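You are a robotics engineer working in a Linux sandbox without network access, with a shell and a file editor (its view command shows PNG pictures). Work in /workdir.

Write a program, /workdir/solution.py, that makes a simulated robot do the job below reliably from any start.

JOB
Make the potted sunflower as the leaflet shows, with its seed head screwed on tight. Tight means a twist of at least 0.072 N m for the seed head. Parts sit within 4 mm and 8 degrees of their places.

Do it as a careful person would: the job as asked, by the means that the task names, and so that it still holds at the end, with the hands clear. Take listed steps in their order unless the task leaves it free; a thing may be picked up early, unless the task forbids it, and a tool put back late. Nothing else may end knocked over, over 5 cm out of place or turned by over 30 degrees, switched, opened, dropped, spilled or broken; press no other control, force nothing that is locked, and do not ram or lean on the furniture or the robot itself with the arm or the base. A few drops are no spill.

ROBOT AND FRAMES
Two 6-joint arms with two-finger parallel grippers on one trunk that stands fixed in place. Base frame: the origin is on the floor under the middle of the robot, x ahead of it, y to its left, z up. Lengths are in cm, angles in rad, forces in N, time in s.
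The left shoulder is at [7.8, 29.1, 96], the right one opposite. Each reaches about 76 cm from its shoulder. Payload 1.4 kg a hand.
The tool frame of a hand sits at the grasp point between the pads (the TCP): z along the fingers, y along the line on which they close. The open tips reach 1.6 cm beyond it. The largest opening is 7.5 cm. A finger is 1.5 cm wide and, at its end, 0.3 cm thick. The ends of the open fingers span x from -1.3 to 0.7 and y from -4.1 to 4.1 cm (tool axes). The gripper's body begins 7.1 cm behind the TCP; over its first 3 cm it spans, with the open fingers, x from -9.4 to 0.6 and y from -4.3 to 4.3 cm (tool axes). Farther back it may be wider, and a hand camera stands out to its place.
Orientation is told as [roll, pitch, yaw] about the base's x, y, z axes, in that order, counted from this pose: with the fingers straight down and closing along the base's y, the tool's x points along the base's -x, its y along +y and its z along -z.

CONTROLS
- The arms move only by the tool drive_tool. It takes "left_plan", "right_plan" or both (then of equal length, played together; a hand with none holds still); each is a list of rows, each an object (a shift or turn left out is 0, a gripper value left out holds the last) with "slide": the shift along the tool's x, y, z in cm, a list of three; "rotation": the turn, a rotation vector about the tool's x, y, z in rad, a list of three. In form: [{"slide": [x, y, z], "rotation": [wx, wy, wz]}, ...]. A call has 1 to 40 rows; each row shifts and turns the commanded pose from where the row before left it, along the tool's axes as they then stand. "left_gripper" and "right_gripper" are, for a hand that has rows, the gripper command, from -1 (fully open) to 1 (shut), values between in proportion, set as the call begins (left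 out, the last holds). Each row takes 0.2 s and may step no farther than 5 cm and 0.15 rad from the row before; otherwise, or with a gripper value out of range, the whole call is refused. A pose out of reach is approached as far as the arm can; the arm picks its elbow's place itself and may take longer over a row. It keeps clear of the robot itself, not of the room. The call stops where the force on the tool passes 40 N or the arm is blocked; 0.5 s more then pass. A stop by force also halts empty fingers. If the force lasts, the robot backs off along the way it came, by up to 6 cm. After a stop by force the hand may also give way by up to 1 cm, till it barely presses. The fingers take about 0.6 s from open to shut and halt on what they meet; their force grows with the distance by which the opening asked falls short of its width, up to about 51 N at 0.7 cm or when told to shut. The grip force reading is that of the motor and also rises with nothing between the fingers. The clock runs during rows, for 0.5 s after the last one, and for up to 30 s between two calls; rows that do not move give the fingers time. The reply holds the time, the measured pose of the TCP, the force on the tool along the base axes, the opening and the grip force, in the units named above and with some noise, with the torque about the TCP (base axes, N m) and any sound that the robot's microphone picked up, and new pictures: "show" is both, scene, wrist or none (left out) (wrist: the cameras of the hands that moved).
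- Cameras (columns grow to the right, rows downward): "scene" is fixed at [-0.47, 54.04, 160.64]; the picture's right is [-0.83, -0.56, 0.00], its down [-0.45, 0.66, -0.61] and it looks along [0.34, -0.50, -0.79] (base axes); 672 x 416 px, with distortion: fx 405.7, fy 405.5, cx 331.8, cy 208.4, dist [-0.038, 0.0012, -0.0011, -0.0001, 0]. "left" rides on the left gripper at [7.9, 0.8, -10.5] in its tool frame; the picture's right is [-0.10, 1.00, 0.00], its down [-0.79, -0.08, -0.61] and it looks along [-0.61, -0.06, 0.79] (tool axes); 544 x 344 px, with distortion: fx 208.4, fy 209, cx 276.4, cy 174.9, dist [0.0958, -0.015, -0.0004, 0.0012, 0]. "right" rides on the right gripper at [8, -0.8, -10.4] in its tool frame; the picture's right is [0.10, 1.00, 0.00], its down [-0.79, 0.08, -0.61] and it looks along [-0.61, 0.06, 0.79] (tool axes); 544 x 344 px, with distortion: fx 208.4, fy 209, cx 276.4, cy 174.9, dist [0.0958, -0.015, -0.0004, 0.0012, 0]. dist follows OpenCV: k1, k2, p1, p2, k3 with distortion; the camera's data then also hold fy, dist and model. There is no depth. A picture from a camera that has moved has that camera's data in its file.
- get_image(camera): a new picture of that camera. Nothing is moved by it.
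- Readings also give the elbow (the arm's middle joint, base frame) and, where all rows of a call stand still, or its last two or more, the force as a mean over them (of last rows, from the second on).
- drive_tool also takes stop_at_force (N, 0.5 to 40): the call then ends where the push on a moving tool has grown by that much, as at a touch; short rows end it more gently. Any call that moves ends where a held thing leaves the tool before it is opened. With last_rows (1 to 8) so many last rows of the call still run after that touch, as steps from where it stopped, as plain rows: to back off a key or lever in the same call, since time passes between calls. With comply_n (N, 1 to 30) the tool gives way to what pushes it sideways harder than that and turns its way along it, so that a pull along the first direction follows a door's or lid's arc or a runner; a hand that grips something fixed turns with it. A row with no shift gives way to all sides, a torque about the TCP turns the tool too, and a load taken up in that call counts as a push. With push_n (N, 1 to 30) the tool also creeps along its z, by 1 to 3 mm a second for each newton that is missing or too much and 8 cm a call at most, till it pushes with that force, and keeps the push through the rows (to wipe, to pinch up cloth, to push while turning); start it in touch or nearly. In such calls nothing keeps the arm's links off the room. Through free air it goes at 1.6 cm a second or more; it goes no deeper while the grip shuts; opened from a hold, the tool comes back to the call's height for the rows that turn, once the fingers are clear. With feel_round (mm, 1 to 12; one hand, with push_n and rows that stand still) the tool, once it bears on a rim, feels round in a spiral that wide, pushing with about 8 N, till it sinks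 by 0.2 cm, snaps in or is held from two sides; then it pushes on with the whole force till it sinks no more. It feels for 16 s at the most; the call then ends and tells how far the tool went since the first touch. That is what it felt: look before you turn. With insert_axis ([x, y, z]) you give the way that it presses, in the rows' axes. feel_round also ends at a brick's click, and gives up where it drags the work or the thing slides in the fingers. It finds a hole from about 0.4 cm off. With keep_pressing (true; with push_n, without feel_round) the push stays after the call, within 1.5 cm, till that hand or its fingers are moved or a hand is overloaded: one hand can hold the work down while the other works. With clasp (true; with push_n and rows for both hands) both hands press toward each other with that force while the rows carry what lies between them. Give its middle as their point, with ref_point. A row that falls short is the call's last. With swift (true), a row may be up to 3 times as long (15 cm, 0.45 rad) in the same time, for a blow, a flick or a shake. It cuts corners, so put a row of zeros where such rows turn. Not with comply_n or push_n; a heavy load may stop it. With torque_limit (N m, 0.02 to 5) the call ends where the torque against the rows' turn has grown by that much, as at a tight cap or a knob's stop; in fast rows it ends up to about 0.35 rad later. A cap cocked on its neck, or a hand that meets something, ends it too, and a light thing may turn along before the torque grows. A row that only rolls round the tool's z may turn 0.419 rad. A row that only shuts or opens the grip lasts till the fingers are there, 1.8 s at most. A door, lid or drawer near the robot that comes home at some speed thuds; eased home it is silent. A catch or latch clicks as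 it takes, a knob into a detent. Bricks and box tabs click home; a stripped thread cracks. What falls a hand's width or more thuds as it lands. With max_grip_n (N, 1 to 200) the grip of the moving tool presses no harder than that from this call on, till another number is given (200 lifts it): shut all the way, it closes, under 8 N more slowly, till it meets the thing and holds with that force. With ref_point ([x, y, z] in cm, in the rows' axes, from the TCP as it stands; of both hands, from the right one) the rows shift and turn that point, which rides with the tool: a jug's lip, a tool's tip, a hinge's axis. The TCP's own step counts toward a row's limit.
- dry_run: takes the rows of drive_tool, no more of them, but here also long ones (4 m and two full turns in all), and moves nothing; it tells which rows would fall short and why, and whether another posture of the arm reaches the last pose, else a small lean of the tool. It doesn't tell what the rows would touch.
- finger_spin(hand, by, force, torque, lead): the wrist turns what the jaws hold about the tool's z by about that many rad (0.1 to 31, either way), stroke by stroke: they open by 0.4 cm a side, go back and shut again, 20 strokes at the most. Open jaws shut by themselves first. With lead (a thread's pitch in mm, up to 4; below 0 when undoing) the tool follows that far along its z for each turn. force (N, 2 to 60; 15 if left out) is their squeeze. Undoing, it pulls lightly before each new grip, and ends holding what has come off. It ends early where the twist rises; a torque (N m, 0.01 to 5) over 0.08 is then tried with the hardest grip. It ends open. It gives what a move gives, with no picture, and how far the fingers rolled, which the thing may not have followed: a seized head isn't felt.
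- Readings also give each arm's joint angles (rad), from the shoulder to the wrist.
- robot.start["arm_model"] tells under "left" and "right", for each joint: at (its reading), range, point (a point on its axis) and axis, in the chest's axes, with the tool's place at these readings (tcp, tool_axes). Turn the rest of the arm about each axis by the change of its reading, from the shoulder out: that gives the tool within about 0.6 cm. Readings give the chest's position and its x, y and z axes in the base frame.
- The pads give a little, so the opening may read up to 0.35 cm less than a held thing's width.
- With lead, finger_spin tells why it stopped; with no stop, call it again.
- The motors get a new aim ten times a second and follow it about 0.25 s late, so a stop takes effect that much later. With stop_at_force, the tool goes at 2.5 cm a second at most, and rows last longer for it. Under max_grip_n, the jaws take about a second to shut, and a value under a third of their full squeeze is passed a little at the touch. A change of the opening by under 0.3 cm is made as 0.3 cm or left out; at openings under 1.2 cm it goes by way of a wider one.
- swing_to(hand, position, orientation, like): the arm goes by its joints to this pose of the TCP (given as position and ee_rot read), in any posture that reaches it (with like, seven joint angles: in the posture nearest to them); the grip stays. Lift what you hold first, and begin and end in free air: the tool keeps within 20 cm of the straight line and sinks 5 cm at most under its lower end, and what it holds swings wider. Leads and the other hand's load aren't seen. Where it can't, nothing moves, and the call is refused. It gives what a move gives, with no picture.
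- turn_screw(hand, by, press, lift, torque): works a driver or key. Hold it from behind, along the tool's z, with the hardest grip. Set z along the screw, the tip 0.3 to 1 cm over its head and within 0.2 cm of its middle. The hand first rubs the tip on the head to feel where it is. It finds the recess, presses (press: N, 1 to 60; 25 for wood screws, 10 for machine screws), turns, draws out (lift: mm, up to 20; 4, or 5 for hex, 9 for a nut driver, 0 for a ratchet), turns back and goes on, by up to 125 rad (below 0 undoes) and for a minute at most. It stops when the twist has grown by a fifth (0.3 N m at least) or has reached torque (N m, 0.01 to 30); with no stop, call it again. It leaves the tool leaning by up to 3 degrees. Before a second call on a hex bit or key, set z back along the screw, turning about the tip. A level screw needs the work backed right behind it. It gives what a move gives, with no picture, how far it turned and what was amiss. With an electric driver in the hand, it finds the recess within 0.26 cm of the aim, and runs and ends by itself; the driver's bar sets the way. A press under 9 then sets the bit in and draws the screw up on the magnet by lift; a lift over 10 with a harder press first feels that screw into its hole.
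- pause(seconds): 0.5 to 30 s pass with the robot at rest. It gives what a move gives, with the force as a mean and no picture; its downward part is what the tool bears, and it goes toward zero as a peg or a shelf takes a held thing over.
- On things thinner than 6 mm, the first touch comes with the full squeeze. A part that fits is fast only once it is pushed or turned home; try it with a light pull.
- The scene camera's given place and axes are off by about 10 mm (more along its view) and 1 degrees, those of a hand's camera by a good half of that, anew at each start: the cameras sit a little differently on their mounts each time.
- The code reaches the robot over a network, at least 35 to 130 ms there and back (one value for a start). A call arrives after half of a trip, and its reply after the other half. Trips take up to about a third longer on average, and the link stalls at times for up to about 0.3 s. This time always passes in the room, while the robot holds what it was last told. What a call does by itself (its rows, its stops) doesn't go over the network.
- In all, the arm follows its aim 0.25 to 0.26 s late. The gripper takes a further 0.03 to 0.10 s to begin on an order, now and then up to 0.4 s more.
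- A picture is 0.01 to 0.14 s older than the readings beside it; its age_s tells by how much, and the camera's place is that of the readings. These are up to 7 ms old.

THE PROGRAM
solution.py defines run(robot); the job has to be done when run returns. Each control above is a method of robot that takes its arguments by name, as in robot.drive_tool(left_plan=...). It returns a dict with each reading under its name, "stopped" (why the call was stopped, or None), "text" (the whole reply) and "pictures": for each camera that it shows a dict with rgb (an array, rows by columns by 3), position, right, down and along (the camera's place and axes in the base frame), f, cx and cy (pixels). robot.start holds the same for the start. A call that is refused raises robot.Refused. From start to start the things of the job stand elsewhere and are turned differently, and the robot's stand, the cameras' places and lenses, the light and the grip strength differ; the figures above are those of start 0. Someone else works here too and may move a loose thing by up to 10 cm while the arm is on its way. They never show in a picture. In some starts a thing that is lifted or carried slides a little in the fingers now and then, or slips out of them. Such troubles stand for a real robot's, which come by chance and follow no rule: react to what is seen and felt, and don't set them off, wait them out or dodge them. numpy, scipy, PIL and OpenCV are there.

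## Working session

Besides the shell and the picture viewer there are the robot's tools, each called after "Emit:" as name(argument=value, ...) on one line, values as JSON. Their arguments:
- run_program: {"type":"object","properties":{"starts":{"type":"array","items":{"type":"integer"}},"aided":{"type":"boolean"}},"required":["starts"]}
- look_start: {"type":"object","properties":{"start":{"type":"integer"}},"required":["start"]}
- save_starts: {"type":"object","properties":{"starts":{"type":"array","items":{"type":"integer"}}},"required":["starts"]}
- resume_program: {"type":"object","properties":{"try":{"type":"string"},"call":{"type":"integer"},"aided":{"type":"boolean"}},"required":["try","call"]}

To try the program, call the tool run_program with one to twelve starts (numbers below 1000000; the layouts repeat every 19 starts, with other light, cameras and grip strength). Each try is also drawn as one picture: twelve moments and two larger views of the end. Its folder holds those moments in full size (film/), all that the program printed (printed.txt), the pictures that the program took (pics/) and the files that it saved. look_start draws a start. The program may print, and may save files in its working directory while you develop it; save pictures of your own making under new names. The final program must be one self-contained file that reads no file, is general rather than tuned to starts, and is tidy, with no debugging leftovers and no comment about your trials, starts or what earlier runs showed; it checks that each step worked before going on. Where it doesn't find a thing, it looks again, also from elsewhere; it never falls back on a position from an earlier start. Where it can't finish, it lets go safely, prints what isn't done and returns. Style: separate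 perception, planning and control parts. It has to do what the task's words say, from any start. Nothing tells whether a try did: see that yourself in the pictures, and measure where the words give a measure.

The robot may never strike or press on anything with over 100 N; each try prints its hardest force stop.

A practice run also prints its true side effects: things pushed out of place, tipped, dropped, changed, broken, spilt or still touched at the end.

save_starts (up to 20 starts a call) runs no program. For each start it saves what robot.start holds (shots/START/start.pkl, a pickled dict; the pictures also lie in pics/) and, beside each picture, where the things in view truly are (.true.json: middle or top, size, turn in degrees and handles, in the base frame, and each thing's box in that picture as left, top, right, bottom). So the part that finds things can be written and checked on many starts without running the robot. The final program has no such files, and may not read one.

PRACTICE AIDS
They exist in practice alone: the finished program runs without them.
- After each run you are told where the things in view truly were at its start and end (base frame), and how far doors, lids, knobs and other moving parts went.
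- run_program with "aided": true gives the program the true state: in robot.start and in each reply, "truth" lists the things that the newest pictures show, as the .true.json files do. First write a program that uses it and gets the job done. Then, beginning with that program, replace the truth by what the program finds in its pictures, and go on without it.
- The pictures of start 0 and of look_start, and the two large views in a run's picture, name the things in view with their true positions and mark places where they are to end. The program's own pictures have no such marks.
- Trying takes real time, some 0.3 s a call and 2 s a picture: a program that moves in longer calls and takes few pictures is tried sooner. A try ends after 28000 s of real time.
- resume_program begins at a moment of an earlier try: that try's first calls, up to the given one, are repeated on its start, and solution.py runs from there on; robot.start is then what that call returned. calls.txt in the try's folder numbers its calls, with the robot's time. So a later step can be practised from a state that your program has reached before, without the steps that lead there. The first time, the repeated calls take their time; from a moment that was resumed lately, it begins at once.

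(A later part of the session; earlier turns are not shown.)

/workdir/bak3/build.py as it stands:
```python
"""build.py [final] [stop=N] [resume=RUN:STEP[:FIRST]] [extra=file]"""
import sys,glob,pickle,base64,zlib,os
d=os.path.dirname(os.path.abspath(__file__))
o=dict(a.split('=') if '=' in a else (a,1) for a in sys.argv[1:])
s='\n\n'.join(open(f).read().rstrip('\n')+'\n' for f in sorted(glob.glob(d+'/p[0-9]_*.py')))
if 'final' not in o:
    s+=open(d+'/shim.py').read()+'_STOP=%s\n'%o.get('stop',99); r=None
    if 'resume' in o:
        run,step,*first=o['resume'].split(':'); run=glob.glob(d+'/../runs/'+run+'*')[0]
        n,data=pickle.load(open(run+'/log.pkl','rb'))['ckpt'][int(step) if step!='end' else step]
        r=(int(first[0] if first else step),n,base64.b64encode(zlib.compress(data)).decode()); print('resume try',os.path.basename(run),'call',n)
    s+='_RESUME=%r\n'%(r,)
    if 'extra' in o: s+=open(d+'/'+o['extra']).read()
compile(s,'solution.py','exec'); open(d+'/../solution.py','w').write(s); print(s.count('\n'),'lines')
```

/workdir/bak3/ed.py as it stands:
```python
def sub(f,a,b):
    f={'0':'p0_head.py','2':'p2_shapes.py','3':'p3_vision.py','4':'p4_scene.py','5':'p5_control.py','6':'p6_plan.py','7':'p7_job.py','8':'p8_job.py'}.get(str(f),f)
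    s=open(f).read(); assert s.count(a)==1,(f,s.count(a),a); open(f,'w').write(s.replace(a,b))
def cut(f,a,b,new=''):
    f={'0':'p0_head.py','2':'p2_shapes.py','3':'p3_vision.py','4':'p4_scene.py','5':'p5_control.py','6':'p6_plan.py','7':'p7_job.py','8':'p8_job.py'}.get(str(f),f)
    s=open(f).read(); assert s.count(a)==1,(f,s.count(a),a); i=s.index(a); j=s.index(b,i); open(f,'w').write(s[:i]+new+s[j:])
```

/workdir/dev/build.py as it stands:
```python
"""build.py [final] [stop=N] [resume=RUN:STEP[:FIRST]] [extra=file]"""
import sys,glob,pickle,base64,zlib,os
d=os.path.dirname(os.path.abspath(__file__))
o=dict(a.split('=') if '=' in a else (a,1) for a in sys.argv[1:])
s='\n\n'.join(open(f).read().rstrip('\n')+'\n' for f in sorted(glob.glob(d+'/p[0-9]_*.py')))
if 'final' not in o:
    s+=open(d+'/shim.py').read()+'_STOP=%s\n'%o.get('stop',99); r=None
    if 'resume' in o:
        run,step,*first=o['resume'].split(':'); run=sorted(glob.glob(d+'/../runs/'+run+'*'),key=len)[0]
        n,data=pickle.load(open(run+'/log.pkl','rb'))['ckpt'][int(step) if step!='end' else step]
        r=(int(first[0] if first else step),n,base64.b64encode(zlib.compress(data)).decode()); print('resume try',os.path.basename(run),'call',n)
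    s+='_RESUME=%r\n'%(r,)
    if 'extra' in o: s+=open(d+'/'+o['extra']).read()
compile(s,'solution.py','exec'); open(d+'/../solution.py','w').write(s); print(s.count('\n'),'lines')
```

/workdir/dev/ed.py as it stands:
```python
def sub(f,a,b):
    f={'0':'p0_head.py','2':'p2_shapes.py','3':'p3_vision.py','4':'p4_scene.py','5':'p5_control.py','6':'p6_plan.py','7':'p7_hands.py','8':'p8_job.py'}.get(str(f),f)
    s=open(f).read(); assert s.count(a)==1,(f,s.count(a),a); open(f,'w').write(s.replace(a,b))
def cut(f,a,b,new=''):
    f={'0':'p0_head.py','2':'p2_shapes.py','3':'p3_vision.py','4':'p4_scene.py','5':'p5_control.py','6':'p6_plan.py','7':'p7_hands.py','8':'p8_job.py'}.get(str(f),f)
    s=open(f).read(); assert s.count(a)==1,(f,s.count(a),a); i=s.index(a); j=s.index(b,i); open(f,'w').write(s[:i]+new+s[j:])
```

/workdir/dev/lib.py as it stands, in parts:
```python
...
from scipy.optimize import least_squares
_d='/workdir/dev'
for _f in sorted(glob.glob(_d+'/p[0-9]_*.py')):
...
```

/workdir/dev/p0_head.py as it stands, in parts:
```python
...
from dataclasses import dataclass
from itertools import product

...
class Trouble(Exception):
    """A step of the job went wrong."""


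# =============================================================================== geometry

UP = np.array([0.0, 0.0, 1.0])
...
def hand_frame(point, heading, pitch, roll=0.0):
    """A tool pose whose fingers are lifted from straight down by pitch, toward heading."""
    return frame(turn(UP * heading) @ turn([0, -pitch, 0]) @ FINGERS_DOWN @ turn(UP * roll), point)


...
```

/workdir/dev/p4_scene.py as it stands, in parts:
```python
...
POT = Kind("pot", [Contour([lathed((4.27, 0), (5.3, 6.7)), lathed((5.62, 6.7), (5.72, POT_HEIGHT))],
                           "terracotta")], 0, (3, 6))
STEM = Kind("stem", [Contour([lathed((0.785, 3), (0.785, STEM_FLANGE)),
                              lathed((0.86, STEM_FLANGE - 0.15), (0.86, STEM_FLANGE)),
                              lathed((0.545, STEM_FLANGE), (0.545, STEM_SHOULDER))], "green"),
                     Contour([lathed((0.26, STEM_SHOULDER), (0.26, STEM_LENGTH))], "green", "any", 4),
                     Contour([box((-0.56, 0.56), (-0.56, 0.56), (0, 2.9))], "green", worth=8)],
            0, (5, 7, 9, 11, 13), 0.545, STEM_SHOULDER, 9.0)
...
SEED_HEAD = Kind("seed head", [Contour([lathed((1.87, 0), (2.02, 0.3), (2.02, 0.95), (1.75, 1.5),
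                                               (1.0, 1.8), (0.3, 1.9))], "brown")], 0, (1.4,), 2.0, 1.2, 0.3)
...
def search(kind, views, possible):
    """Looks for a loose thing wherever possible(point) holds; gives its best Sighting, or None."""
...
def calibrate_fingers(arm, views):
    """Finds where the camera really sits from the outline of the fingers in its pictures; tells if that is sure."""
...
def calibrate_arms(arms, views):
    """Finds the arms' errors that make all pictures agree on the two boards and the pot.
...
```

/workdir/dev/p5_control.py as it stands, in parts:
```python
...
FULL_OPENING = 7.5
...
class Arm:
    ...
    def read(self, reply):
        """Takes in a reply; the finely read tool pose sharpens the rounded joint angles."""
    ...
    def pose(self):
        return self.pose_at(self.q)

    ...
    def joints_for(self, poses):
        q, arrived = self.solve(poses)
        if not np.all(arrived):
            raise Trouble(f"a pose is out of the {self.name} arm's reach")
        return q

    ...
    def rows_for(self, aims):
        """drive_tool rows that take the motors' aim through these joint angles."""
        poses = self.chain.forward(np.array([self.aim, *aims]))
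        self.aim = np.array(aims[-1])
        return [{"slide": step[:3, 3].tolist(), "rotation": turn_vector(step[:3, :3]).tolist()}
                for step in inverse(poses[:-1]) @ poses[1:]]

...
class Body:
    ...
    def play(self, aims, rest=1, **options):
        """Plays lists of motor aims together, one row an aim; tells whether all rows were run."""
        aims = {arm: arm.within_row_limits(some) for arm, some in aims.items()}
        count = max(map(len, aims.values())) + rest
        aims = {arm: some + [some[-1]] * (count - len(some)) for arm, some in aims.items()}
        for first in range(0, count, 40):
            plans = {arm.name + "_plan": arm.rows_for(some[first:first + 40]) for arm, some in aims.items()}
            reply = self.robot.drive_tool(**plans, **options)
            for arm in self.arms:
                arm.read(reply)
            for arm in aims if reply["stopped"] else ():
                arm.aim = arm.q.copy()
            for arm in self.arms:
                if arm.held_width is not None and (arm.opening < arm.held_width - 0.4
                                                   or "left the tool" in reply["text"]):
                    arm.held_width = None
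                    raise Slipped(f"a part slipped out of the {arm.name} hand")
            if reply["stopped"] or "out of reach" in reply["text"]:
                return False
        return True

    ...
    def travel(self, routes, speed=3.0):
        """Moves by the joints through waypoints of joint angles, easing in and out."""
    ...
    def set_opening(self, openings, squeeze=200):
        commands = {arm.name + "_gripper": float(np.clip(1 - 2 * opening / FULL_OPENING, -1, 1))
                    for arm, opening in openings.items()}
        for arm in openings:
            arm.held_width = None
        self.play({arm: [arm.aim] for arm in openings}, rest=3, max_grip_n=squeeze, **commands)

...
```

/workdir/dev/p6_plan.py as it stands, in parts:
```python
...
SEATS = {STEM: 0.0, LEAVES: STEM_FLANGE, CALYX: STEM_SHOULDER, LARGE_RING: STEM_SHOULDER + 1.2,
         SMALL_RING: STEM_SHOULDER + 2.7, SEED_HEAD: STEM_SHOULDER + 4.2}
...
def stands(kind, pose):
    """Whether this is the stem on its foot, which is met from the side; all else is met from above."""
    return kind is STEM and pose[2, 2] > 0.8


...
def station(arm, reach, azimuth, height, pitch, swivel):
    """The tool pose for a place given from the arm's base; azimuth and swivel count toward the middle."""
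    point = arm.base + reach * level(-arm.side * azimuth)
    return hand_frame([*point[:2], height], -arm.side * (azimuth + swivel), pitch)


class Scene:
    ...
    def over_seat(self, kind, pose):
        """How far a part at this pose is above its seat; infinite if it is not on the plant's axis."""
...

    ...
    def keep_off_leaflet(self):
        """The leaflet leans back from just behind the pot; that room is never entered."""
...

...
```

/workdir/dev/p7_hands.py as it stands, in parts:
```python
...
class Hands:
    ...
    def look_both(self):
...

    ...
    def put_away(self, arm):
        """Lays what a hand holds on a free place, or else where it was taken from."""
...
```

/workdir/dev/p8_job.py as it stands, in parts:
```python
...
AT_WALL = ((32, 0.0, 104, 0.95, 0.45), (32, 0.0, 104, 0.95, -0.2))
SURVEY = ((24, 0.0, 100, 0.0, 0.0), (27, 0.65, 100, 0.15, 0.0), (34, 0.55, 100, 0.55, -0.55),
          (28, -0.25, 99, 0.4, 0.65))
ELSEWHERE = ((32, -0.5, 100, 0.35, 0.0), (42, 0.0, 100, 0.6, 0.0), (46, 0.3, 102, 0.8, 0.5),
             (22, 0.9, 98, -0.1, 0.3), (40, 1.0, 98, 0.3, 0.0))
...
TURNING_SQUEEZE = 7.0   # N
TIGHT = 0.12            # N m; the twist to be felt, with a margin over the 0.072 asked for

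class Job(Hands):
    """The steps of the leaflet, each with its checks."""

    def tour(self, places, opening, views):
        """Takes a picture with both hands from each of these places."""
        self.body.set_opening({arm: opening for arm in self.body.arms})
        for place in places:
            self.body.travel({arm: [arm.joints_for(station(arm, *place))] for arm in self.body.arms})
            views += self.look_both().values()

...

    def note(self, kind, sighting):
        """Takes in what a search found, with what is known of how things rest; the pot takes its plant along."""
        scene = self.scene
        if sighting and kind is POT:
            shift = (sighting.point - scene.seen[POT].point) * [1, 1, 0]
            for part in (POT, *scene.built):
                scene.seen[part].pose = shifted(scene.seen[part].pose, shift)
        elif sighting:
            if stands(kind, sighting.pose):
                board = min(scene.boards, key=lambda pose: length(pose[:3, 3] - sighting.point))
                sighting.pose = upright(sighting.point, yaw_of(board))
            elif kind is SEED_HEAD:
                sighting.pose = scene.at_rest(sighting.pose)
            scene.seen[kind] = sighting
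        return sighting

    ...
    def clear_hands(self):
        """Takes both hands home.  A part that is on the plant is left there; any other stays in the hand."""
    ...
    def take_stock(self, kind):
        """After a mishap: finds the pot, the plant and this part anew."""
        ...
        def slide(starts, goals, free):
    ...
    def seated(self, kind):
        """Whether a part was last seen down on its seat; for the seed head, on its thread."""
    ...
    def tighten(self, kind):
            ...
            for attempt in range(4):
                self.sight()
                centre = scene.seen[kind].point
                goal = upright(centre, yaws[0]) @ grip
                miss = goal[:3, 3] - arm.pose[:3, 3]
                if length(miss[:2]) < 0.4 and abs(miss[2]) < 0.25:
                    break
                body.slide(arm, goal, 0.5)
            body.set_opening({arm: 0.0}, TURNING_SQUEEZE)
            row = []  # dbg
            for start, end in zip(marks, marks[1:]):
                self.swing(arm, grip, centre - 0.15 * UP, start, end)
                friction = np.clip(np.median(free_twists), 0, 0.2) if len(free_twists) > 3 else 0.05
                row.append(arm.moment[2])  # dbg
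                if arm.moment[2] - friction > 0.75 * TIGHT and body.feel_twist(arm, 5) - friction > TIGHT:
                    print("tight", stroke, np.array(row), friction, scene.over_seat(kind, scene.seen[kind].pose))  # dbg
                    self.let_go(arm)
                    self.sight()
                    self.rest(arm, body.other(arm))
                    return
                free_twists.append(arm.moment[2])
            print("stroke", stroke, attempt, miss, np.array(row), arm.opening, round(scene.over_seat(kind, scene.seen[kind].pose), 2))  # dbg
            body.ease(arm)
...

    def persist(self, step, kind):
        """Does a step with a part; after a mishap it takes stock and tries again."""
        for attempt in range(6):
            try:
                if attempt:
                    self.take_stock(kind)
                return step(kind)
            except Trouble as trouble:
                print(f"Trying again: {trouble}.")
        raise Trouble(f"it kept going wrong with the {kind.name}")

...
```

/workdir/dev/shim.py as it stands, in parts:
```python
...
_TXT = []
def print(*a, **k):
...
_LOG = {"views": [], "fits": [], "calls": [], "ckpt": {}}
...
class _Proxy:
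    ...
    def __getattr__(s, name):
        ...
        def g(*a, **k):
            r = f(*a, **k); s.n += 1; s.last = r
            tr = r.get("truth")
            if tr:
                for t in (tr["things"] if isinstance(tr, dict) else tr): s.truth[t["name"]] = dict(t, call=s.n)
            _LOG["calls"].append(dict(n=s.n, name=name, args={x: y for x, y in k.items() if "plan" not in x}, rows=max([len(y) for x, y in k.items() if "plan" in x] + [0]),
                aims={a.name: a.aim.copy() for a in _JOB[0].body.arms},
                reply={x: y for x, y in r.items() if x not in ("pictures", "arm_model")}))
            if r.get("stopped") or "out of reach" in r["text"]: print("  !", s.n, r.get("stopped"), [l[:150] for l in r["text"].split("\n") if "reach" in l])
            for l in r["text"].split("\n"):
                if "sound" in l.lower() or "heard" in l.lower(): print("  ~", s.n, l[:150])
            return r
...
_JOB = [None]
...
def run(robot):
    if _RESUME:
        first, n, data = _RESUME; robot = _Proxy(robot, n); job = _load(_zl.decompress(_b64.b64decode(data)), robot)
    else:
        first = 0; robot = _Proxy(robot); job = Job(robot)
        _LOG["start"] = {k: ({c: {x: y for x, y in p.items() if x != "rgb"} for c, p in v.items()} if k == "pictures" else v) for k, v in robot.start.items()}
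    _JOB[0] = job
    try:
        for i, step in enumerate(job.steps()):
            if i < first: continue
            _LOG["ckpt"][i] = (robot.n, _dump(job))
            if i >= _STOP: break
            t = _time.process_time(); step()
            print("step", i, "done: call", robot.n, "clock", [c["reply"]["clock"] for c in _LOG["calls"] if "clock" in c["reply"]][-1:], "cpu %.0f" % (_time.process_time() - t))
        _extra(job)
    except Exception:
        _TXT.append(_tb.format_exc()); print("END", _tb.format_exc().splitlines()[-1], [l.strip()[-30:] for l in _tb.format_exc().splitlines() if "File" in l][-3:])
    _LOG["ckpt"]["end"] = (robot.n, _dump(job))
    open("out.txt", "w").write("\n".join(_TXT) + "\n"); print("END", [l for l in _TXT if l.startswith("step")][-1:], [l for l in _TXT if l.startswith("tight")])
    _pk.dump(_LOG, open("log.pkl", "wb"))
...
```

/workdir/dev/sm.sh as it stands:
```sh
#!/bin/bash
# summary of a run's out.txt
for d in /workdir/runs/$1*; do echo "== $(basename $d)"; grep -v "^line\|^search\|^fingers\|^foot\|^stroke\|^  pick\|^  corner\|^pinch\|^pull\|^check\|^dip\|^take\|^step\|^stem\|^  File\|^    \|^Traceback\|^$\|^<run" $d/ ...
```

```bash
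cd /workdir/dev; mkdir -p bak4; cp p*.py shim.py bak4/; cat > /tmp/e1.py <<'EOF'
import sys; sys.path.insert(0,'/workdir/dev')
from ed import *
cut(8,'    def tour(self, places','    def note(self',
'''    def tour(self, places, opening):
        """Takes a picture with both hands from each of these places."""
        views = []
        if abs(self.body.left.opening - opening) > 0.2:
            self.body.set_opening({arm: opening for arm in self.body.arms})
        for place in places:
            self.body.travel({arm: [arm.joints_for(station(arm, *place))] for arm in self.body.arms})
            views += self.look_both().values()
        return views

    def calibrate(self, places):
        """Calibrates both arms by their fingers, the boards and the pot.

        Gives the pictures from these places, or None if those things were not clearly seen.
        """
        arms, scene = self.body.arms, self.scene
        close_views = self.tour(AT_WALL, FULL_OPENING) + self.tour(AT_WALL[-1:], 0.0)
        views = self.tour(places, 0.0)
        if not all([calibrate_fingers(arm, [view for view in close_views + views if view.arm is arm]) for arm in arms]):
            return None
        calibrate_arms(arms, views)
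        boards, pot = calibrate_arms(arms, views), search(POT, views, scene.may_hold)
        if boards is None or pot is None:
            return None
        scene.boards, scene.seen[POT] = list(boards), pot
        return views

    def survey(self):
        """Looks over the bench and finds all things."""
        body, scene = self.body, self.scene
        for arm in body.arms:
            if arm.pose[2, 3] < 98:
                body.slide(arm, hand_frame([*arm.pose[:2, 3], 100], 0.0, 0.35), 2.0)
        views = self.calibrate(SURVEY) or self.calibrate(ELSEWHERE[:2] + SURVEY) or self.calibrate(SURVEY[::-1])
        if not views:
            raise Trouble("the fingers, the boards and the pot were not all clearly seen")
        scene.keep_off_leaflet()
        for kind in SEATS:
            self.note(kind, search(kind, views, scene.may_hold))
        if STEM in scene.seen and stands(STEM, scene.seen[STEM].pose):
            scene.fixtures.append((scene.seen[STEM].pose, (1.1, 1.1), 0.0, 2.7))

''')
sub(8,'''            body.set_opening({arm: 0.0}, TURNING_SQUEEZE)
''','''            body.set_opening({arm: 0.0}, TURNING_SQUEEZE)
            down = scene.over_seat(kind, scene.seen[kind].pose) < SCREWED_DOWN
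''')
sub(8,"if arm.moment[2] - friction > 0.75 * TIGHT and body","if down and arm.moment[2] - friction > 0.75 * TIGHT and body")
sub(8,'''TIGHT = 0.12 ''','''SCREWED_DOWN = 0.27     # how far over its seat the seed head may seem to be when it comes tight
TIGHT = 0.12 ''')
s=open('p8_job.py').read(); i=s.index('    def persist(self')
s=s[:i]+'''    def inspect(self):
        """Checks, by the last look at the finished plant, that every part sits in its place."""
        for kind in SEATS:
            if not self.seated(kind):
                raise Trouble(f"the {kind.name} does not seem to sit in its place")

    def persist(self, step, kind):
        """Does a step with a part; after a mishap it takes stock and tries again."""
        for attempt in range(6):
            try:
                if attempt:
                    self.take_stock(kind)
                return step(kind)
            except MISHAPS as trouble:
                print(f"Mishap: {trouble}.")
        raise Trouble(f"it kept going wrong with the {kind.name}")

    def stand_down(self):
        """Lays down what is held and takes the hands clear."""
        for attempt in range(3):
            try:
                self.clear_hands()
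                for arm in list(self.scene.held):
                    self.put_away(arm)
                return
            except MISHAPS as trouble:
                print(f"The hands are not clear yet: {trouble}.")

    def steps(self):
        steps = {"finding the things": self.survey}
        steps.update({f"fitting the {kind.name}": partial(self.persist, self.add, kind) for kind in SEATS})
        steps["screwing the seed head tight"] = partial(self.persist, self.tighten, SEED_HEAD)
        steps["the last check"] = self.inspect
        return steps


def run(robot):
    job = Job(robot)
    steps = job.steps()
    for count, step in enumerate(steps.values()):
        try:
            step()
        except MISHAPS as trouble:
            job.stand_down()
            print(f"Stopped: {trouble}. Not done: {', '.join(list(steps)[count:])}.")
            return
    print("The sunflower is built and its seed head is tight.")
'''
open('p8_job.py','w').write(s)
sub(0,'from itertools import product','from functools import partial\nfrom itertools import product')
sub(0,'''    """A step of the job went wrong."""
''','''    """A step of the job went wrong."""


MISHAPS = (Trouble, ValueError, cv2.error)  # the last two come from fits and plans that have nothing to go on
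''')
sub(5,'''            plans = {arm.name + "_plan": arm.rows_for(some[first:first + 40]) for arm, some in aims.items()}
            reply = self.robot.drive_tool(**plans, **options)
            for arm in self.arms:
                arm.read(reply)
            for arm in aims if reply["stopped"] else ():
                arm.aim = arm.q.copy()
''','''            plans = {arm.name + "_plan": arm.rows_for(some[first:first + 40]) for arm, some in aims.items()}
            try:
                reply = self.robot.drive_tool(**plans, **options)
            except self.robot.Refused as refusal:
                raise Trouble(f"a move was refused ({refusal})") from refusal
            for arm in self.arms:
                arm.read(reply)
            for arm, some in aims.items():
                arm.aim = np.array(arm.q if reply["stopped"] else some[first:first + 40][-1])
''')
sub(5,'''        self.aim = np.array(aims[-1])
''','')
sub('shim.py','enumerate(job.steps())','enumerate(job.steps().values())')
sub('shim.py','("Try", ','("Mishap", "The hands", ')
sub('shim.py','''aims={a.name: a.aim.copy() for a in _JOB[0].body.arms},''','')
sub('shim.py','''    _LOG["ckpt"]["end"]''','''        try: job.stand_down()
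        except Exception: _TXT.append(_tb.format_exc()); print("END stand_down failed")
    _LOG["ckpt"]["end"]''')
sub('build.py',"if 'final' not in o:","""if 'final' in o:
    s=''.join(l for l in s.splitlines(True) if not l.rstrip().endswith('# dbg'))
    print('long lines',[i+1 for i,l in enumerate(s.splitlines()) if len(l)>120])
else:""")
EOF
python3 /tmp/e1.py && python3 build.py final && python3 build.py
```

```text
long lines [1030, 1343, 1637]
2042 lines
2149 lines
```

```bash
cd /workdir/dev; cat > /tmp/e1.py <<'EOF'
import sys; sys.path.insert(0,'/workdir/dev')
from ed import *
sub(8,"if abs(self.body.left.opening - opening) > 0.2:","if any(abs(arm.opening - opening) > 0.2 for arm in self.body.arms):")
EOF
python3 /tmp/e1.py && python3 build.py
```

```text
2149 lines
```

Emit:
run_program(starts=[4,5,7,20], aided=true)

```text
start 4: the program ran to its end; ended at 902 s after 577 calls; force stops 0; side effects: none; picture: runs/030_start4/film.png
truly, at the start (base frame, cm): plaster-filled flower pot middle [38.2, 4.3, 79.4], turned -103.0 degrees; sunflower stem middle [40.5, -28.5, 85.6], turned -88.0 degrees; leaf pair middle [22.4, -10.5, 76.1], turned 99.0 degrees; calyx middle [40.0, 18.4, 76.4], turned -16.0 degrees; large petal ring middle [37.0, 42.7, 76.6], turned 92.0 degrees; small petal ring middle [36.3, -19.3, 76.6], turned 11.0 degrees; seed head middle [23.9, 36.0, 76.5], turned 95.0 degrees; stem board middle [35.7, -19.6, 76.7], turned -88.0 degrees; tan rubber band middle [60.1, -45.1, 75.1]; white stamen bunch middle [64.9, -42.7, 75.7], turned -90.0 degrees; petal board middle [34.6, 31.0, 75.7], turned -89.0 degrees; green stem wire middle [63.9, -48.1, 75.1], turned -90.0 degrees; green pipe cleaner middle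 [72.6, -33.2, 75.3]; small lilac petal middle [69.5, -36.2, 76.3], turned -90.0 degrees; large lilac petal middle [71.2, -45.7, 76.6], turned -91.0 degrees; lilac offcut middle [75.8, -31.5, 75.5], turned -90.0 degrees
truly, at the end (base frame, cm): plaster-filled flower pot middle [38.2, 4.3, 79.4], turned -103.0 degrees; sunflower stem middle [38.2, 4.3, 90.4], turned -106.0 degrees; leaf pair middle [38.3, 4.3, 90.2], turned 49.0 degrees; large petal ring middle [38.2, 4.3, 97.1], turned 52.0 degrees; small petal ring middle [38.2, 4.3, 98.6], turned 93.0 degrees; seed head middle [38.2, 4.3, 100.2], turned 25.0 degrees; petal board middle [34.6, 31.0, 75.7], turned -89.0 degrees; stem board middle [35.7, -19.6, 76.7], turned -88.0 degrees; green floral tape roll middle [51.0, 44.5, 75.6], turned -90.0 degrees; spare glue stick middle [47.5, 57.0, 75.3], turned -86.0 degrees; pliers middle [54.8, 54.8, 75.8], turned -80.0 degrees; tan rubber band middle [60.1, -45.1, 75.1]
truly, parts that move: desk lamp switch slides from 0 (shut) to 2 (open) mm: -0 at the start, -0 to -0 on the way, -0 at the end
END ['step 8 done: call 577 clock [901.8] cpu 0'] ['tight 10 [0.08 0.12 0.24] 0.04 -0.001655080152442423']

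start 5: the program ran to its end; ended at 846 s after 490 calls; force stops 0; side effects: none; picture: runs/030_start5/film.png
truly, at the start (base frame, cm): plaster-filled flower pot middle [43.0, -4.0, 79.4], turned 20.0 degrees; sunflower stem middle [38.0, -39.6, 85.6], turned -83.0 degrees; leaf pair middle [30.0, -30.2, 76.9], turned 178.0 degrees; calyx middle [24.4, 19.4, 76.4], turned -32.0 degrees; large petal ring middle [37.3, 28.3, 76.7], turned 175.0 degrees; small petal ring middle [23.1, -21.0, 76.6], turned 107.0 degrees; seed head middle [26.1, 5.7, 76.4], turned -126.0 degrees; petal board middle [33.3, 20.5, 75.7], turned -90.0 degrees; stem board middle [32.4, -31.2, 76.7], turned -83.0 degrees; sunflower leaflet middle [63.6, -4.9, 87.0], turned -86.0 degrees; green floral tape roll middle [51.0, 34.5, 75.6], turned -90.0 degrees
truly, at the end (base frame, cm): plaster-filled flower pot middle [39.4, -2.0, 79.4], turned 16.0 degrees; sunflower stem middle [39.4, -2.0, 90.4], turned 12.0 degrees; leaf pair middle [39.3, -2.0, 90.2], turned -98.0 degrees; calyx middle [39.3, -2.0, 95.7], turned -57.0 degrees; large petal ring middle [39.3, -1.9, 97.1], turned 162.0 degrees; small petal ring middle [39.4, -1.9, 98.6], turned -79.0 degrees; seed head middle [39.4, -2.0, 100.2], turned -124.0 degrees; stem board middle [32.4, -31.2, 76.7], turned -83.0 degrees; petal board middle [33.3, 20.5, 75.7], turned -90.0 degrees
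Mishap: there is no clear way for the left arm.
END ['step 8 done: call 490 clock [846.5] cpu 0'] ['tight 10 [0.04 0.17 0.25] 0.03 0.05320173443888976']

start 7: the program ran to its end; ended at 779 s after 452 calls; force stops 0; side effects: none; picture: runs/030_start7/film.png
truly, at the start (base frame, cm): plaster-filled flower pot middle [61.1, 2.6, 79.4], turned -83.0 degrees; sunflower stem middle [50.9, -36.4, 85.6], turned -99.0 degrees; leaf pair middle [38.7, -37.1, 76.9], turned -126.0 degrees; calyx middle [56.9, 14.0, 76.4], turned 93.0 degrees; large petal ring middle [47.6, 38.4, 76.6], turned 96.0 degrees; small petal ring middle [45.7, -14.0, 76.6], turned -109.0 degrees; seed head middle [38.9, 11.3, 76.6], turned -100.0 degrees; petal board middle [48.3, 25.5, 75.7], turned -90.0 degrees; stem board middle [47.9, -26.8, 76.7], turned -99.0 degrees
truly, at the end (base frame, cm): plaster-filled flower pot middle [43.2, -0.5, 79.4], turned -81.0 degrees; sunflower stem middle [43.2, -0.5, 90.4], turned -85.0 degrees; leaf pair middle [43.2, -0.5, 90.2], turned -106.0 degrees; calyx middle [43.1, -0.5, 95.7], turned -98.0 degrees; large petal ring middle [43.1, -0.5, 97.1], turned -142.0 degrees; small petal ring middle [43.2, -0.5, 98.6], turned 177.0 degrees; seed head middle [43.2, -0.5, 100.2], turned -153.0 degrees; stem board middle [47.9, -26.8, 76.7], turned -99.0 degrees; petal board middle [48.3, 25.5, 75.7], turned -90.0 degrees
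truly, parts that move: glue gun switch turns from -12 (shut) to 12 (open) degrees: 12 at the start, 12 to 12 on the way, 12 at the end
END ['step 8 done: call 452 clock [778.7] cpu 0'] ['tight 11 [0.18] 0.03 0.05374865259019046']

start 20: the program ran to its end; ended at 873 s after 547 calls; force stops 0; side effects: none; picture: runs/030_start20/film.png
truly, at the start (base frame, cm): plaster-filled flower pot middle [55.5, 7.5, 79.4], turned 14.0 degrees; sunflower stem middle [54.0, -25.0, 85.6], turned -87.0 degrees; leaf pair middle [39.2, -27.3, 76.7], turned -59.0 degrees; calyx middle [37.2, 34.0, 76.2], turned 30.0 degrees; large petal ring middle [50.3, 32.1, 76.7], turned 103.0 degrees; small petal ring middle [53.9, -18.3, 76.6], turned 0.0 degrees; seed head middle [37.2, 18.7, 76.6], turned -43.0 degrees; petal board middle [47.3, 30.4, 75.7], turned -90.0 degrees; glue gun plug middle [35.8, -50.0, 60.0], turned -90.0 degrees; stem board middle [49.1, -16.3, 76.7], turned -87.0 degrees
truly, at the end (base frame, cm): plaster-filled flower pot middle [42.8, 4.1, 79.4], turned 17.0 degrees; sunflower stem middle [42.8, 4.1, 90.4], turned -76.0 degrees; leaf pair middle [42.8, 4.1, 90.2], turned 46.0 degrees; calyx middle [42.8, 4.1, 95.7], turned 7.0 degrees; large petal ring middle [42.8, 4.1, 97.1], turned 126.0 degrees; small petal ring middle [42.8, 4.1, 98.6], turned -133.0 degrees; seed head middle [42.8, 4.1, 100.2], turned -75.0 degrees; petal board middle [47.3, 30.4, 75.7], turned -90.0 degrees; stem board middle [49.0, -16.3, 76.7], turned -87.0 degrees
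Mishap: the plant, or what is held, is not where it should be.
END ['step 8 done: call 547 clock [873.0] cpu 0'] ['tight 11 [0.26] 0.03 0.011534497499088303']
```

```bash
cd /workdir/dev; ./sm.sh 030; grep -n -B12 -A6 "^Mishap" ../runs/030_start5/out.txt | cut -c1-170;  grep -n -B8 -A6 "^Mishap" ../runs/030_start20/out.txt | cut -c1-170
```

```text
== 030_start20
  wide 26 0.02 0.0
Mishap: the plant, or what is held, is not where it should be.
tight 11 [0.26] 0.03 0.011534497499088303
dips 7 lines 54 22 99 161 221 299 354 407 547 547 
== 030_start4
aside leaf pair right -inf 2.2043584597551082 [31.24 -9.97 75.8 ] [0. 0. 1.]
aside seed head left -inf 1.8303296667980322 [34.35 41.17 75.8 ] [-0. -0.  1.]
tight 10 [0.08 0.12 0.24] 0.04 -0.001655080152442423
dips 9 lines 65 23 129 217 258 308 375 437 577 577 
== 030_start5
Mishap: there is no clear way for the left arm.
tight 10 [0.04 0.17 0.25] 0.03 0.05320173443888976
dips 7 lines 46 22 80 126 193 243 319 358 490 490 
== 030_start7
tight 11 [0.18] 0.03 0.05374865259019046
dips 7 lines 40 22 75 132 175 215 259 306 452 452 
66-line 225 [-0.08  0.13] 0.93 [-0. -0.  0.]
67-line 230 [-0.03 -0.02] 0.94 [-0.01 -0.    0.  ]
68-dip 19.6 [-0.05  0.03 18.68] [-1.7  1.2 -0.6]
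69-check large petal ring 0.05 0.008
70-step 4 done: call 243 clock [403.7] cpu 5
71-take small petal ring left 3.3 0.8
72-line 247 [ 0.45 -0.59] 4.66 [ 0.02  0.01 -0.01]
73-line 249 [ 0.29 -0.21] 1.62 [-0.    0.01  0.  ]
74-line 252 [ 0.31 -0.25] 0.83 [-0.02 -0.01 -0.  ]
75-line 255 [ 0.05 -0.08] 0.86 [-0.01  0.   -0.  ]
76-  pick 4 [ 0.01 -0.02  0.17] [-0.6  0.7  1.8]
77-  corner [ 0.18 -0.03  0.96] 2.45
78:Mishap: there is no clear way for the left arm.
79-search pot [([39.3, -2.1, 74.6], 0.01, 0.82), ([40.3, 6.8, 75.0], 0.0, 0.06)]
80-line 281 [-0.49  0.54] 1.98 [ 0.  0. -0.]
81-line 284 [-0.07  0.11] 1.08 [-0.01 -0.    0.  ]
82-line 294 [ 0.2 -0. ] 0.96 [-0.01 -0.02  0.  ]
83-line 304 [0.08 0.05] 1.06 [ 0.   -0.01 -0.  ]
84-line 307 [ 0.03 -0.  ] 1.06 [ 0.   -0.01  0.  ]
4-search stem [([54.1, -24.8, 75.7], 0.0, 0.91), ([57.1, -25.9, 75.9], 0.0, 0.3), ([34.5, -18.9, 76.8], 1.62, 0.21)]
5-search leaf pair [([39.7, -27.3, 75.6], 0.32, 0.92), ([65.2, 41.5, 75.2], 0.08, 0.27), ([66.0, 42.4, 74.5], 0.18, 0.26)]
6-search calyx [([37.2, 34.1, 75.5], 0.32, 0.83), ([62.9, 44.2, 75.5], 0.24, 0.36), ([63.1, 44.4, 75.4], 0.23, 0.34)]
7-search large petal ring [([50.2, 32.4, 75.7], 0.01, 0.86)]
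8-search small petal ring [([54.2, -18.2, 75.7], 0.02, 0.88), ([21.1, -39.8, 75.4], 0.52, 0.29), ([20.5, -39.6, 75.7], 0.32, 0.28)]
9-search seed head [([37.3, 18.9, 75.7], 0.1, 0.95), ([65.7, 53.2, 75.0], 0.11, 0.29), ([66.1, 53.2, 75.1], 0.49, 0.27)]
10-step 0 done: call 22 clock [28.3] cpu 12
11-  wide 26 0.02 0.0
12:Mishap: the plant, or what is held, is not where it should be.
13-search pot [([49.6, 9.2, 75.0], 0.01, 0.89), ([55.0, 7.2, 75.0], 0.0, 0.07)]
14-search stem [([53.8, -24.7, 75.7], 0.0, 0.92), ([51.2, -24.4, 75.8], 0.0, 0.5), ([56.8, -25.2, 75.8], 0.0, 0.43)]
15-pinch [(array([3.3, 8.8, 0.1]), array([45.58,  8.86, 78.26])), (array([ 3.7, -2.2, -1.3]), array([45.74, -0.12, 78.3 ]))]
16-pull to [42.39  4.22 75.  ]
17-take stem right 5.6 0.8
18-  pick 2 [ 0.03  0.1  -0.16] [-1.9 -0.1 -0.5]
```

View /workdir/runs/030_start7/film.png

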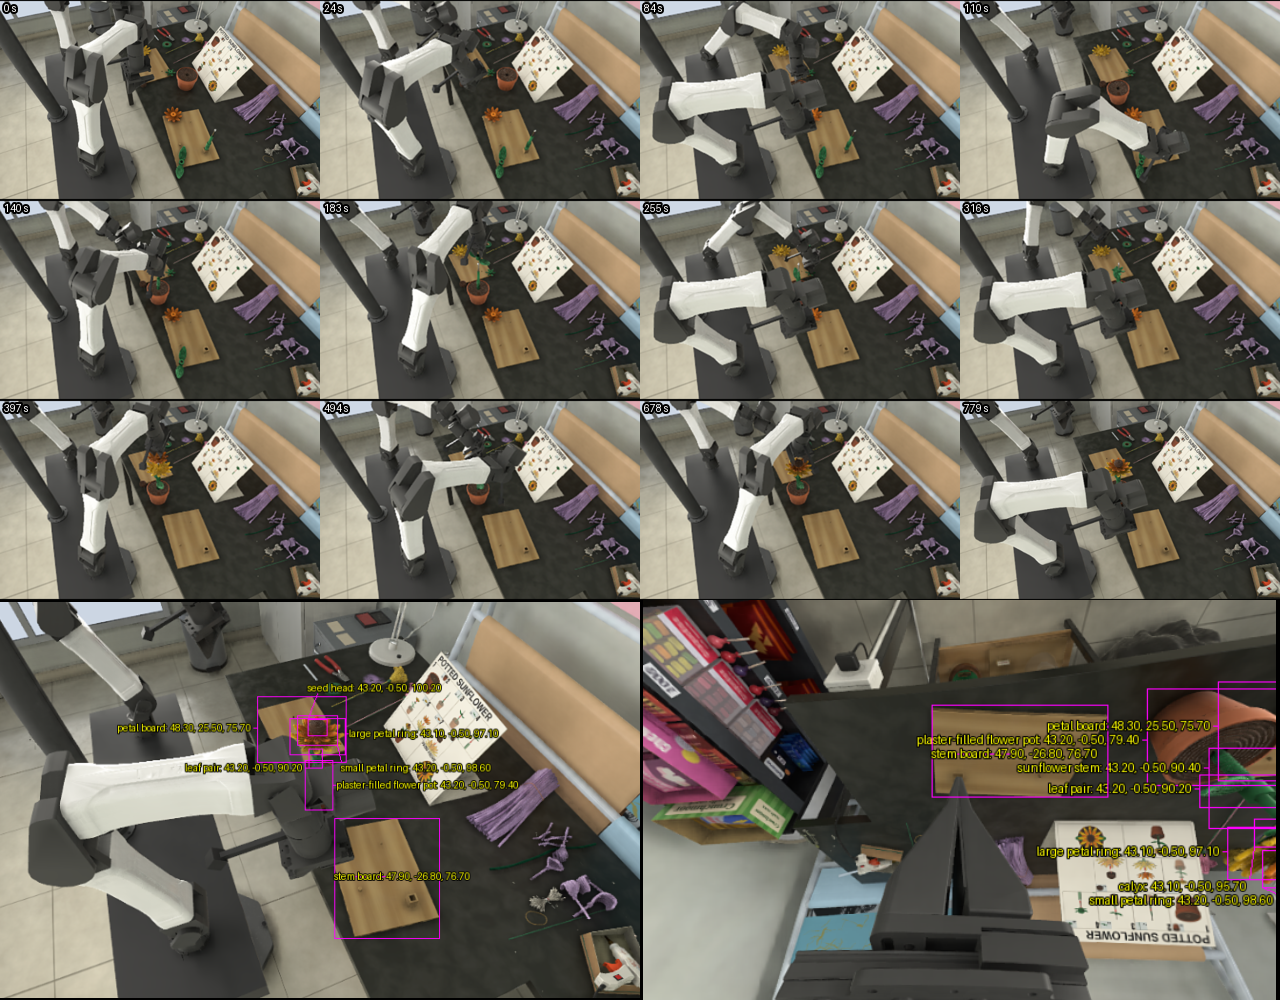

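Emit:
run_program(starts=[38,41,44,47,48,49], aided=true)

```text
start 38: the program ran to its end; ended at 754 s after 404 calls; force stops 0; side effects: none; picture: runs/031_start38/film.png
truly, at the start (base frame, cm): plaster-filled flower pot middle [53.8, 5.6, 79.4], turned 78.0 degrees; sunflower stem middle [49.2, -27.7, 85.6], turned -81.0 degrees; leaf pair middle [41.5, -31.4, 76.9], turned -75.0 degrees; calyx middle [46.3, 27.9, 76.4], turned -73.0 degrees; large petal ring middle [33.9, 37.7, 76.6], turned 8.0 degrees; small petal ring middle [42.6, -14.9, 76.6], turned 26.0 degrees; seed head middle [33.6, 19.9, 76.7], turned 76.0 degrees; petal board middle [40.9, 30.8, 75.7], turned -92.0 degrees; stem board middle [43.3, -19.5, 76.7], turned -81.0 degrees; glue gun plug middle [30.8, -50.0, 60.0], turned -90.0 degrees
truly, at the end (base frame, cm): plaster-filled flower pot middle [39.4, 1.6, 79.4], turned 79.0 degrees; sunflower stem middle [39.4, 1.5, 90.4], turned -11.0 degrees; leaf pair middle [39.5, 1.5, 90.2], turned -25.0 degrees; calyx middle [39.4, 1.5, 95.7], turned -102.0 degrees; large petal ring middle [39.4, 1.6, 97.1], turned -58.0 degrees; small petal ring middle [39.5, 1.5, 98.6], turned 43.0 degrees; seed head middle [33.6, 19.9, 76.7], turned 76.0 degrees; petal board middle [40.9, 30.8, 75.7], turned -92.0 degrees; stem board middle [43.3, -19.5, 76.7], turned -81.0 degrees; green floral tape roll middle [61.0, 44.5, 75.6], turned -90.0 degrees
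Mishap: the calyx is not where it was.
Mishap: neither hand can take the seed head to its seat.
Mishap: neither hand can take the seed head to its seat.
Mishap: neither hand can take the seed head to its seat.
Mishap: neither hand can take the seed head to its seat.
Mishap: neither hand can take the seed head to its seat.
Mishap: neither hand can take the seed head to its seat.
END <run_path>.Trouble: it kept going wrong with the seed head ['olution.py", line 2137, in run', 'ion.py", line 2030, in persist']
END ['step 5 done: call 334 clock [542.0] cpu 6'] []

start 41: the program ran to its end; ended at 962 s after 582 calls; force stops 0; side effects: none; picture: runs/031_start41/film.png
truly, at the start (base frame, cm): plaster-filled flower pot middle [50.0, -3.7, 79.4], turned 121.0 degrees; sunflower stem middle [48.1, -41.5, 85.6], turned -100.0 degrees; leaf pair middle [38.6, -22.7, 76.9], turned -123.0 degrees; calyx middle [48.7, 16.0, 76.4], turned -82.0 degrees; large petal ring middle [35.3, 31.3, 76.6], turned -159.0 degrees; small petal ring middle [52.9, -28.2, 76.6], turned 168.0 degrees; seed head middle [35.2, 17.4, 76.7], turned 108.0 degrees; petal board middle [43.1, 23.8, 75.7], turned -82.0 degrees; stem board middle [45.3, -31.8, 76.7], turned -100.0 degrees; glue gun plug middle [30.8, -60.0, 60.0], turned -90.0 degrees; green floral tape roll middle [61.0, 34.5, 75.6], turned -90.0 degrees
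truly, at the end (base frame, cm): plaster-filled flower pot middle [40.7, -0.7, 79.4], turned 114.0 degrees; sunflower stem middle [40.7, -0.7, 90.4], turned -68.0 degrees; leaf pair middle [40.7, -0.7, 90.2], turned -90.0 degrees; calyx middle [40.7, -0.6, 95.7], turned -16.0 degrees; large petal ring middle [40.7, -0.6, 97.1], turned -114.0 degrees; small petal ring middle [40.7, -0.7, 98.6], turned 51.0 degrees; seed head middle [40.7, -0.7, 100.2], turned 50.0 degrees; petal board middle [43.2, 23.8, 75.7], turned -82.0 degrees; stem board middle [45.3, -31.8, 76.7], turned -100.0 degrees; spare glue stick middle [57.5, 47.0, 75.3], turned -86.0 degrees; green floral tape roll middle [61.0, 34.5, 75.6], turned -90.0 degrees
Mishap: the leaf pair is not where it was.
Mishap: neither hand can take the seed head to its seat.
Mishap: neither hand can take the seed head to its seat.
Mishap: neither hand can take the seed head to its seat.
END ['step 8 done: call 582 clock [962.3] cpu 0'] ['tight 10 [0.06 0.14 0.25] 0.04 0.05672646301453099']

start 44: the program ran to its end; ended at 1159 s after 820 calls; force stops 0; side effects: none; picture: runs/031_start44/film.png
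truly, at the start (base frame, cm): plaster-filled flower pot middle [47.5, 1.5, 79.4], turned -90.0 degrees; sunflower stem middle [49.2, -29.8, 85.6], turned -81.0 degrees; leaf pair middle [38.4, -34.3, 76.9], turned 58.0 degrees; calyx middle [41.9, 17.8, 76.4], turned 16.0 degrees; large petal ring middle [36.8, 39.6, 76.7], turned 144.0 degrees; small petal ring middle [43.1, -10.6, 76.6], turned 174.0 degrees; seed head middle [32.4, 2.9, 75.9], turned -114.0 degrees; petal board middle [39.7, 30.9, 75.7], turned -90.0 degrees; stem board middle [43.3, -21.6, 76.7], turned -81.0 degrees; glue gun plug middle [25.8, -55.0, 60.0], turned -90.0 degrees; green floral tape roll middle [56.0, 39.5, 75.6], turned -90.0 degrees
truly, at the end (base frame, cm): plaster-filled flower pot middle [41.3, 0.5, 79.4], turned -89.0 degrees; sunflower stem middle [41.3, 0.5, 90.4], turned -92.0 degrees; leaf pair middle [41.3, 0.5, 90.2], turned 92.0 degrees; calyx middle [41.3, 0.5, 95.7], turned 161.0 degrees; large petal ring middle [41.3, 0.5, 97.1], turned -132.0 degrees; small petal ring middle [41.3, 0.5, 98.6], turned 110.0 degrees; seed head middle [41.3, 0.5, 100.2], turned -170.0 degrees; petal board middle [39.7, 30.9, 75.7], turned -90.0 degrees; stem board middle [43.3, -21.6, 76.7], turned -81.0 degrees; green floral tape roll middle [56.0, 39.5, 75.6], turned -90.0 degrees; spare glue stick middle [52.5, 52.0, 75.3], turned -86.0 degrees
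Mishap: the seed head is not where it was.
END ['step 8 done: call 820 clock [1158.7] cpu 0'] ['tight 10 [0.   0.06 0.18] 0.03 0.028332264881047564']

start 47: the program ran to its end; ended at 853 s after 521 calls; force stops 0; side effects: none; picture: runs/031_start47/film.png
truly, at the start (base frame, cm): plaster-filled flower pot middle [49.3, 4.6, 79.4], turned 92.0 degrees; sunflower stem middle [48.5, -28.8, 85.6], turned -102.0 degrees; leaf pair middle [47.8, -22.5, 76.9], turned -18.0 degrees; calyx middle [50.5, 24.5, 76.4], turned -179.0 degrees; large petal ring middle [35.7, 34.7, 76.6], turned 161.0 degrees; small petal ring middle [40.0, -10.5, 76.6], turned 129.0 degrees; seed head middle [39.0, 16.2, 75.9], turned 145.0 degrees; petal board middle [43.7, 32.1, 75.7], turned -95.0 degrees; stem board middle [45.9, -19.1, 76.7], turned -102.0 degrees; green floral tape roll middle [61.0, 44.5, 75.6], turned -90.0 degrees
truly, at the end (base frame, cm): plaster-filled flower pot middle [39.6, 3.7, 79.4], turned 95.0 degrees; sunflower stem middle [39.6, 3.7, 90.4], turned -88.0 degrees; leaf pair middle [39.6, 3.7, 90.2], turned 21.0 degrees; large petal ring middle [39.7, 3.7, 97.1], turned 114.0 degrees; small petal ring middle [39.6, 3.7, 98.6], turned 166.0 degrees; seed head middle [39.6, 3.7, 100.2], turned 105.0 degrees; petal board middle [43.7, 32.1, 75.7], turned -95.0 degrees; stem board middle [45.9, -19.1, 76.7], turned -102.0 degrees
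Mishap: the fingers could not be brought round the seed head.
END ['step 8 done: call 521 clock [853.4] cpu 0'] ['tight 11 [0.26] 0.04 0.01696269797176697']

start 48: the program ran to its end; ended at 818 s after 516 calls; force stops 0; side effects: none; picture: runs/031_start48/film.png
truly, at the start (base frame, cm): plaster-filled flower pot middle [53.6, -1.7, 79.4], turned 105.0 degrees; sunflower stem middle [54.0, -38.9, 85.6], turned -74.0 degrees; leaf pair middle [51.2, -31.5, 76.9], turned -130.0 degrees; calyx middle [47.8, 12.0, 76.4], turned -90.0 degrees; large petal ring middle [39.6, 35.3, 76.4], turned 116.0 degrees; small petal ring middle [54.2, -17.6, 76.4], turned -79.0 degrees; seed head middle [40.2, 13.8, 76.7], turned -22.0 degrees; petal board middle [43.3, 20.5, 75.7], turned -90.0 degrees; stem board middle [47.2, -31.5, 76.7], turned -74.0 degrees; glue gun plug middle [30.8, -60.0, 60.0], turned -90.0 degrees; green floral tape roll middle [61.0, 34.5, 75.6], turned -90.0 degrees
truly, at the end (base frame, cm): plaster-filled flower pot middle [39.9, -2.5, 79.4], turned 100.0 degrees; sunflower stem middle [39.9, -2.5, 90.4], turned 8.0 degrees; leaf pair middle [39.9, -2.4, 90.2], turned -107.0 degrees; calyx middle [39.9, -2.4, 95.7], turned -81.0 degrees; large petal ring middle [39.9, -2.5, 97.1], turned 83.0 degrees; small petal ring middle [39.9, -2.5, 98.6], turned 9.0 degrees; seed head middle [39.9, -2.5, 100.2], turned -70.0 degrees; petal board middle [43.3, 20.5, 75.7], turned -90.0 degrees; stem board middle [47.2, -31.5, 76.7], turned -74.0 degrees; spare glue stick middle [57.5, 47.0, 75.3], turned -86.0 degrees; green floral tape roll middle [61.0, 34.5, 75.6], turned -90.0 degrees
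Mishap: neither hand can take the seed head to its seat.
END ['step 8 done: call 516 clock [817.5] cpu 0'] ['tight 10 [0.08 0.16 0.27] 0.04 0.010516526013734762']

start 49: the program ran to its end; ended at 596 s after 350 calls; force stops 0; side effects: none; picture: runs/031_start49/film.png
truly, at the start (base frame, cm): plaster-filled flower pot middle [45.6, -9.8, 79.4], turned -93.0 degrees; sunflower stem middle [35.0, -47.5, 85.6], turned -93.0 degrees; leaf pair middle [23.5, -44.5, 76.9], turned -178.0 degrees; calyx middle [37.1, 2.5, 76.4], turned 42.0 degrees; large petal ring middle [27.2, 22.6, 76.6], turned -75.0 degrees; small petal ring middle [31.2, -34.2, 76.6], turned 73.0 degrees; seed head middle [40.6, 19.8, 76.7], turned 57.0 degrees; petal board middle [33.2, 14.2, 75.7], turned -87.0 degrees; stem board middle [31.0, -38.2, 76.7], turned -93.0 degrees; sunflower leaflet middle [63.9, -9.8, 87.0], turned -84.0 degrees; green floral tape roll middle [51.0, 29.5, 75.6], turned -90.0 degrees
truly, at the end (base frame, cm): plaster-filled flower pot middle [34.8, -7.7, 79.4], turned -98.0 degrees; sunflower stem middle [34.8, -7.7, 90.4], turned -8.0 degrees; leaf pair middle [34.8, -7.7, 90.2], turned -42.0 degrees; calyx middle [34.8, -7.7, 95.7], turned 62.0 degrees; large petal ring middle [34.8, -7.7, 97.1], turned -53.0 degrees; small petal ring middle [34.8, -7.7, 98.6], turned 168.0 degrees; seed head middle [34.8, -7.7, 100.5], turned -35.0 degrees; stem board middle [31.0, -38.2, 76.7], turned -93.0 degrees; petal board middle [33.2, 14.2, 75.7], turned -87.0 degrees; sunflower leaflet middle [63.9, -9.8, 87.0], turned -84.0 degrees; green floral tape roll middle [51.0, 29.5, 75.6], turned -90.0 degrees; pink pipe cleaner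 flower middle [60.8, 13.0, 76.9], turned -84.0 degrees
Mishap: neither hand can take the seed head to its seat.
Mishap: the seed head is not seen on its seat.
  ! 344 None ['left hand out of reach, approached as far as the arm can: row 15 (row 15: joint 4 at its end (1 is at the shoulder); short by 2.3 cm and 0.087 rad)']
Mishap: the left arm was stopped on its way.
  ! 345 None ['left hand out of reach, approached as far as the arm can: row 1 (row 1: joint 4 at its end (1 is at the shoulder); short by 2.5 cm and 0.105 rad)']
Mishap: the left arm was stopped on its way.
  ! 346 None ['left hand out of reach, approached as far as the arm can: row 1 (row 1: joint 4 at its end (1 is at the shoulder); short by 2.4 cm and 0.105 rad)']
Mishap: the left arm was stopped on its way.
  ! 347 None ['left hand out of reach, approached as far as the arm can: row 1 (row 1: joint 4 at its end (1 is at the shoulder); short by 2.5 cm and 0.105 rad)']
Mishap: the left arm was stopped on its way.
END <run_path>.Trouble: it kept going wrong with the seed head ['olution.py", line 2137, in run', 'ion.py", line 2030, in persist']
  ! 348 None ['left hand out of reach, approached as far as the arm can: row 1 (row 1: joint 4 at its end (1 is at the shoulder); short by 2.4 cm and 0.105 rad)']
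The hands are not clear yet: the left arm was stopped on its way.
  ! 349 None ['left hand out of reach, approached as far as the arm can: row 1 (row 1: joint 4 at its end (1 is at the shoulder); short by 2.3 cm and 0.105 rad)']
The hands are not clear yet: the left arm was stopped on its way.
  ! 350 None ['left hand out of reach, approached as far as the arm can: row 1 (row 1: joint 4 at its end (1 is at the shoulder); short by 2.5 cm and 0.122 rad)']
The hands are not clear yet: the left arm was stopped on its way.
END ['step 5 done: call 256 clock [440.4] cpu 4'] []
```

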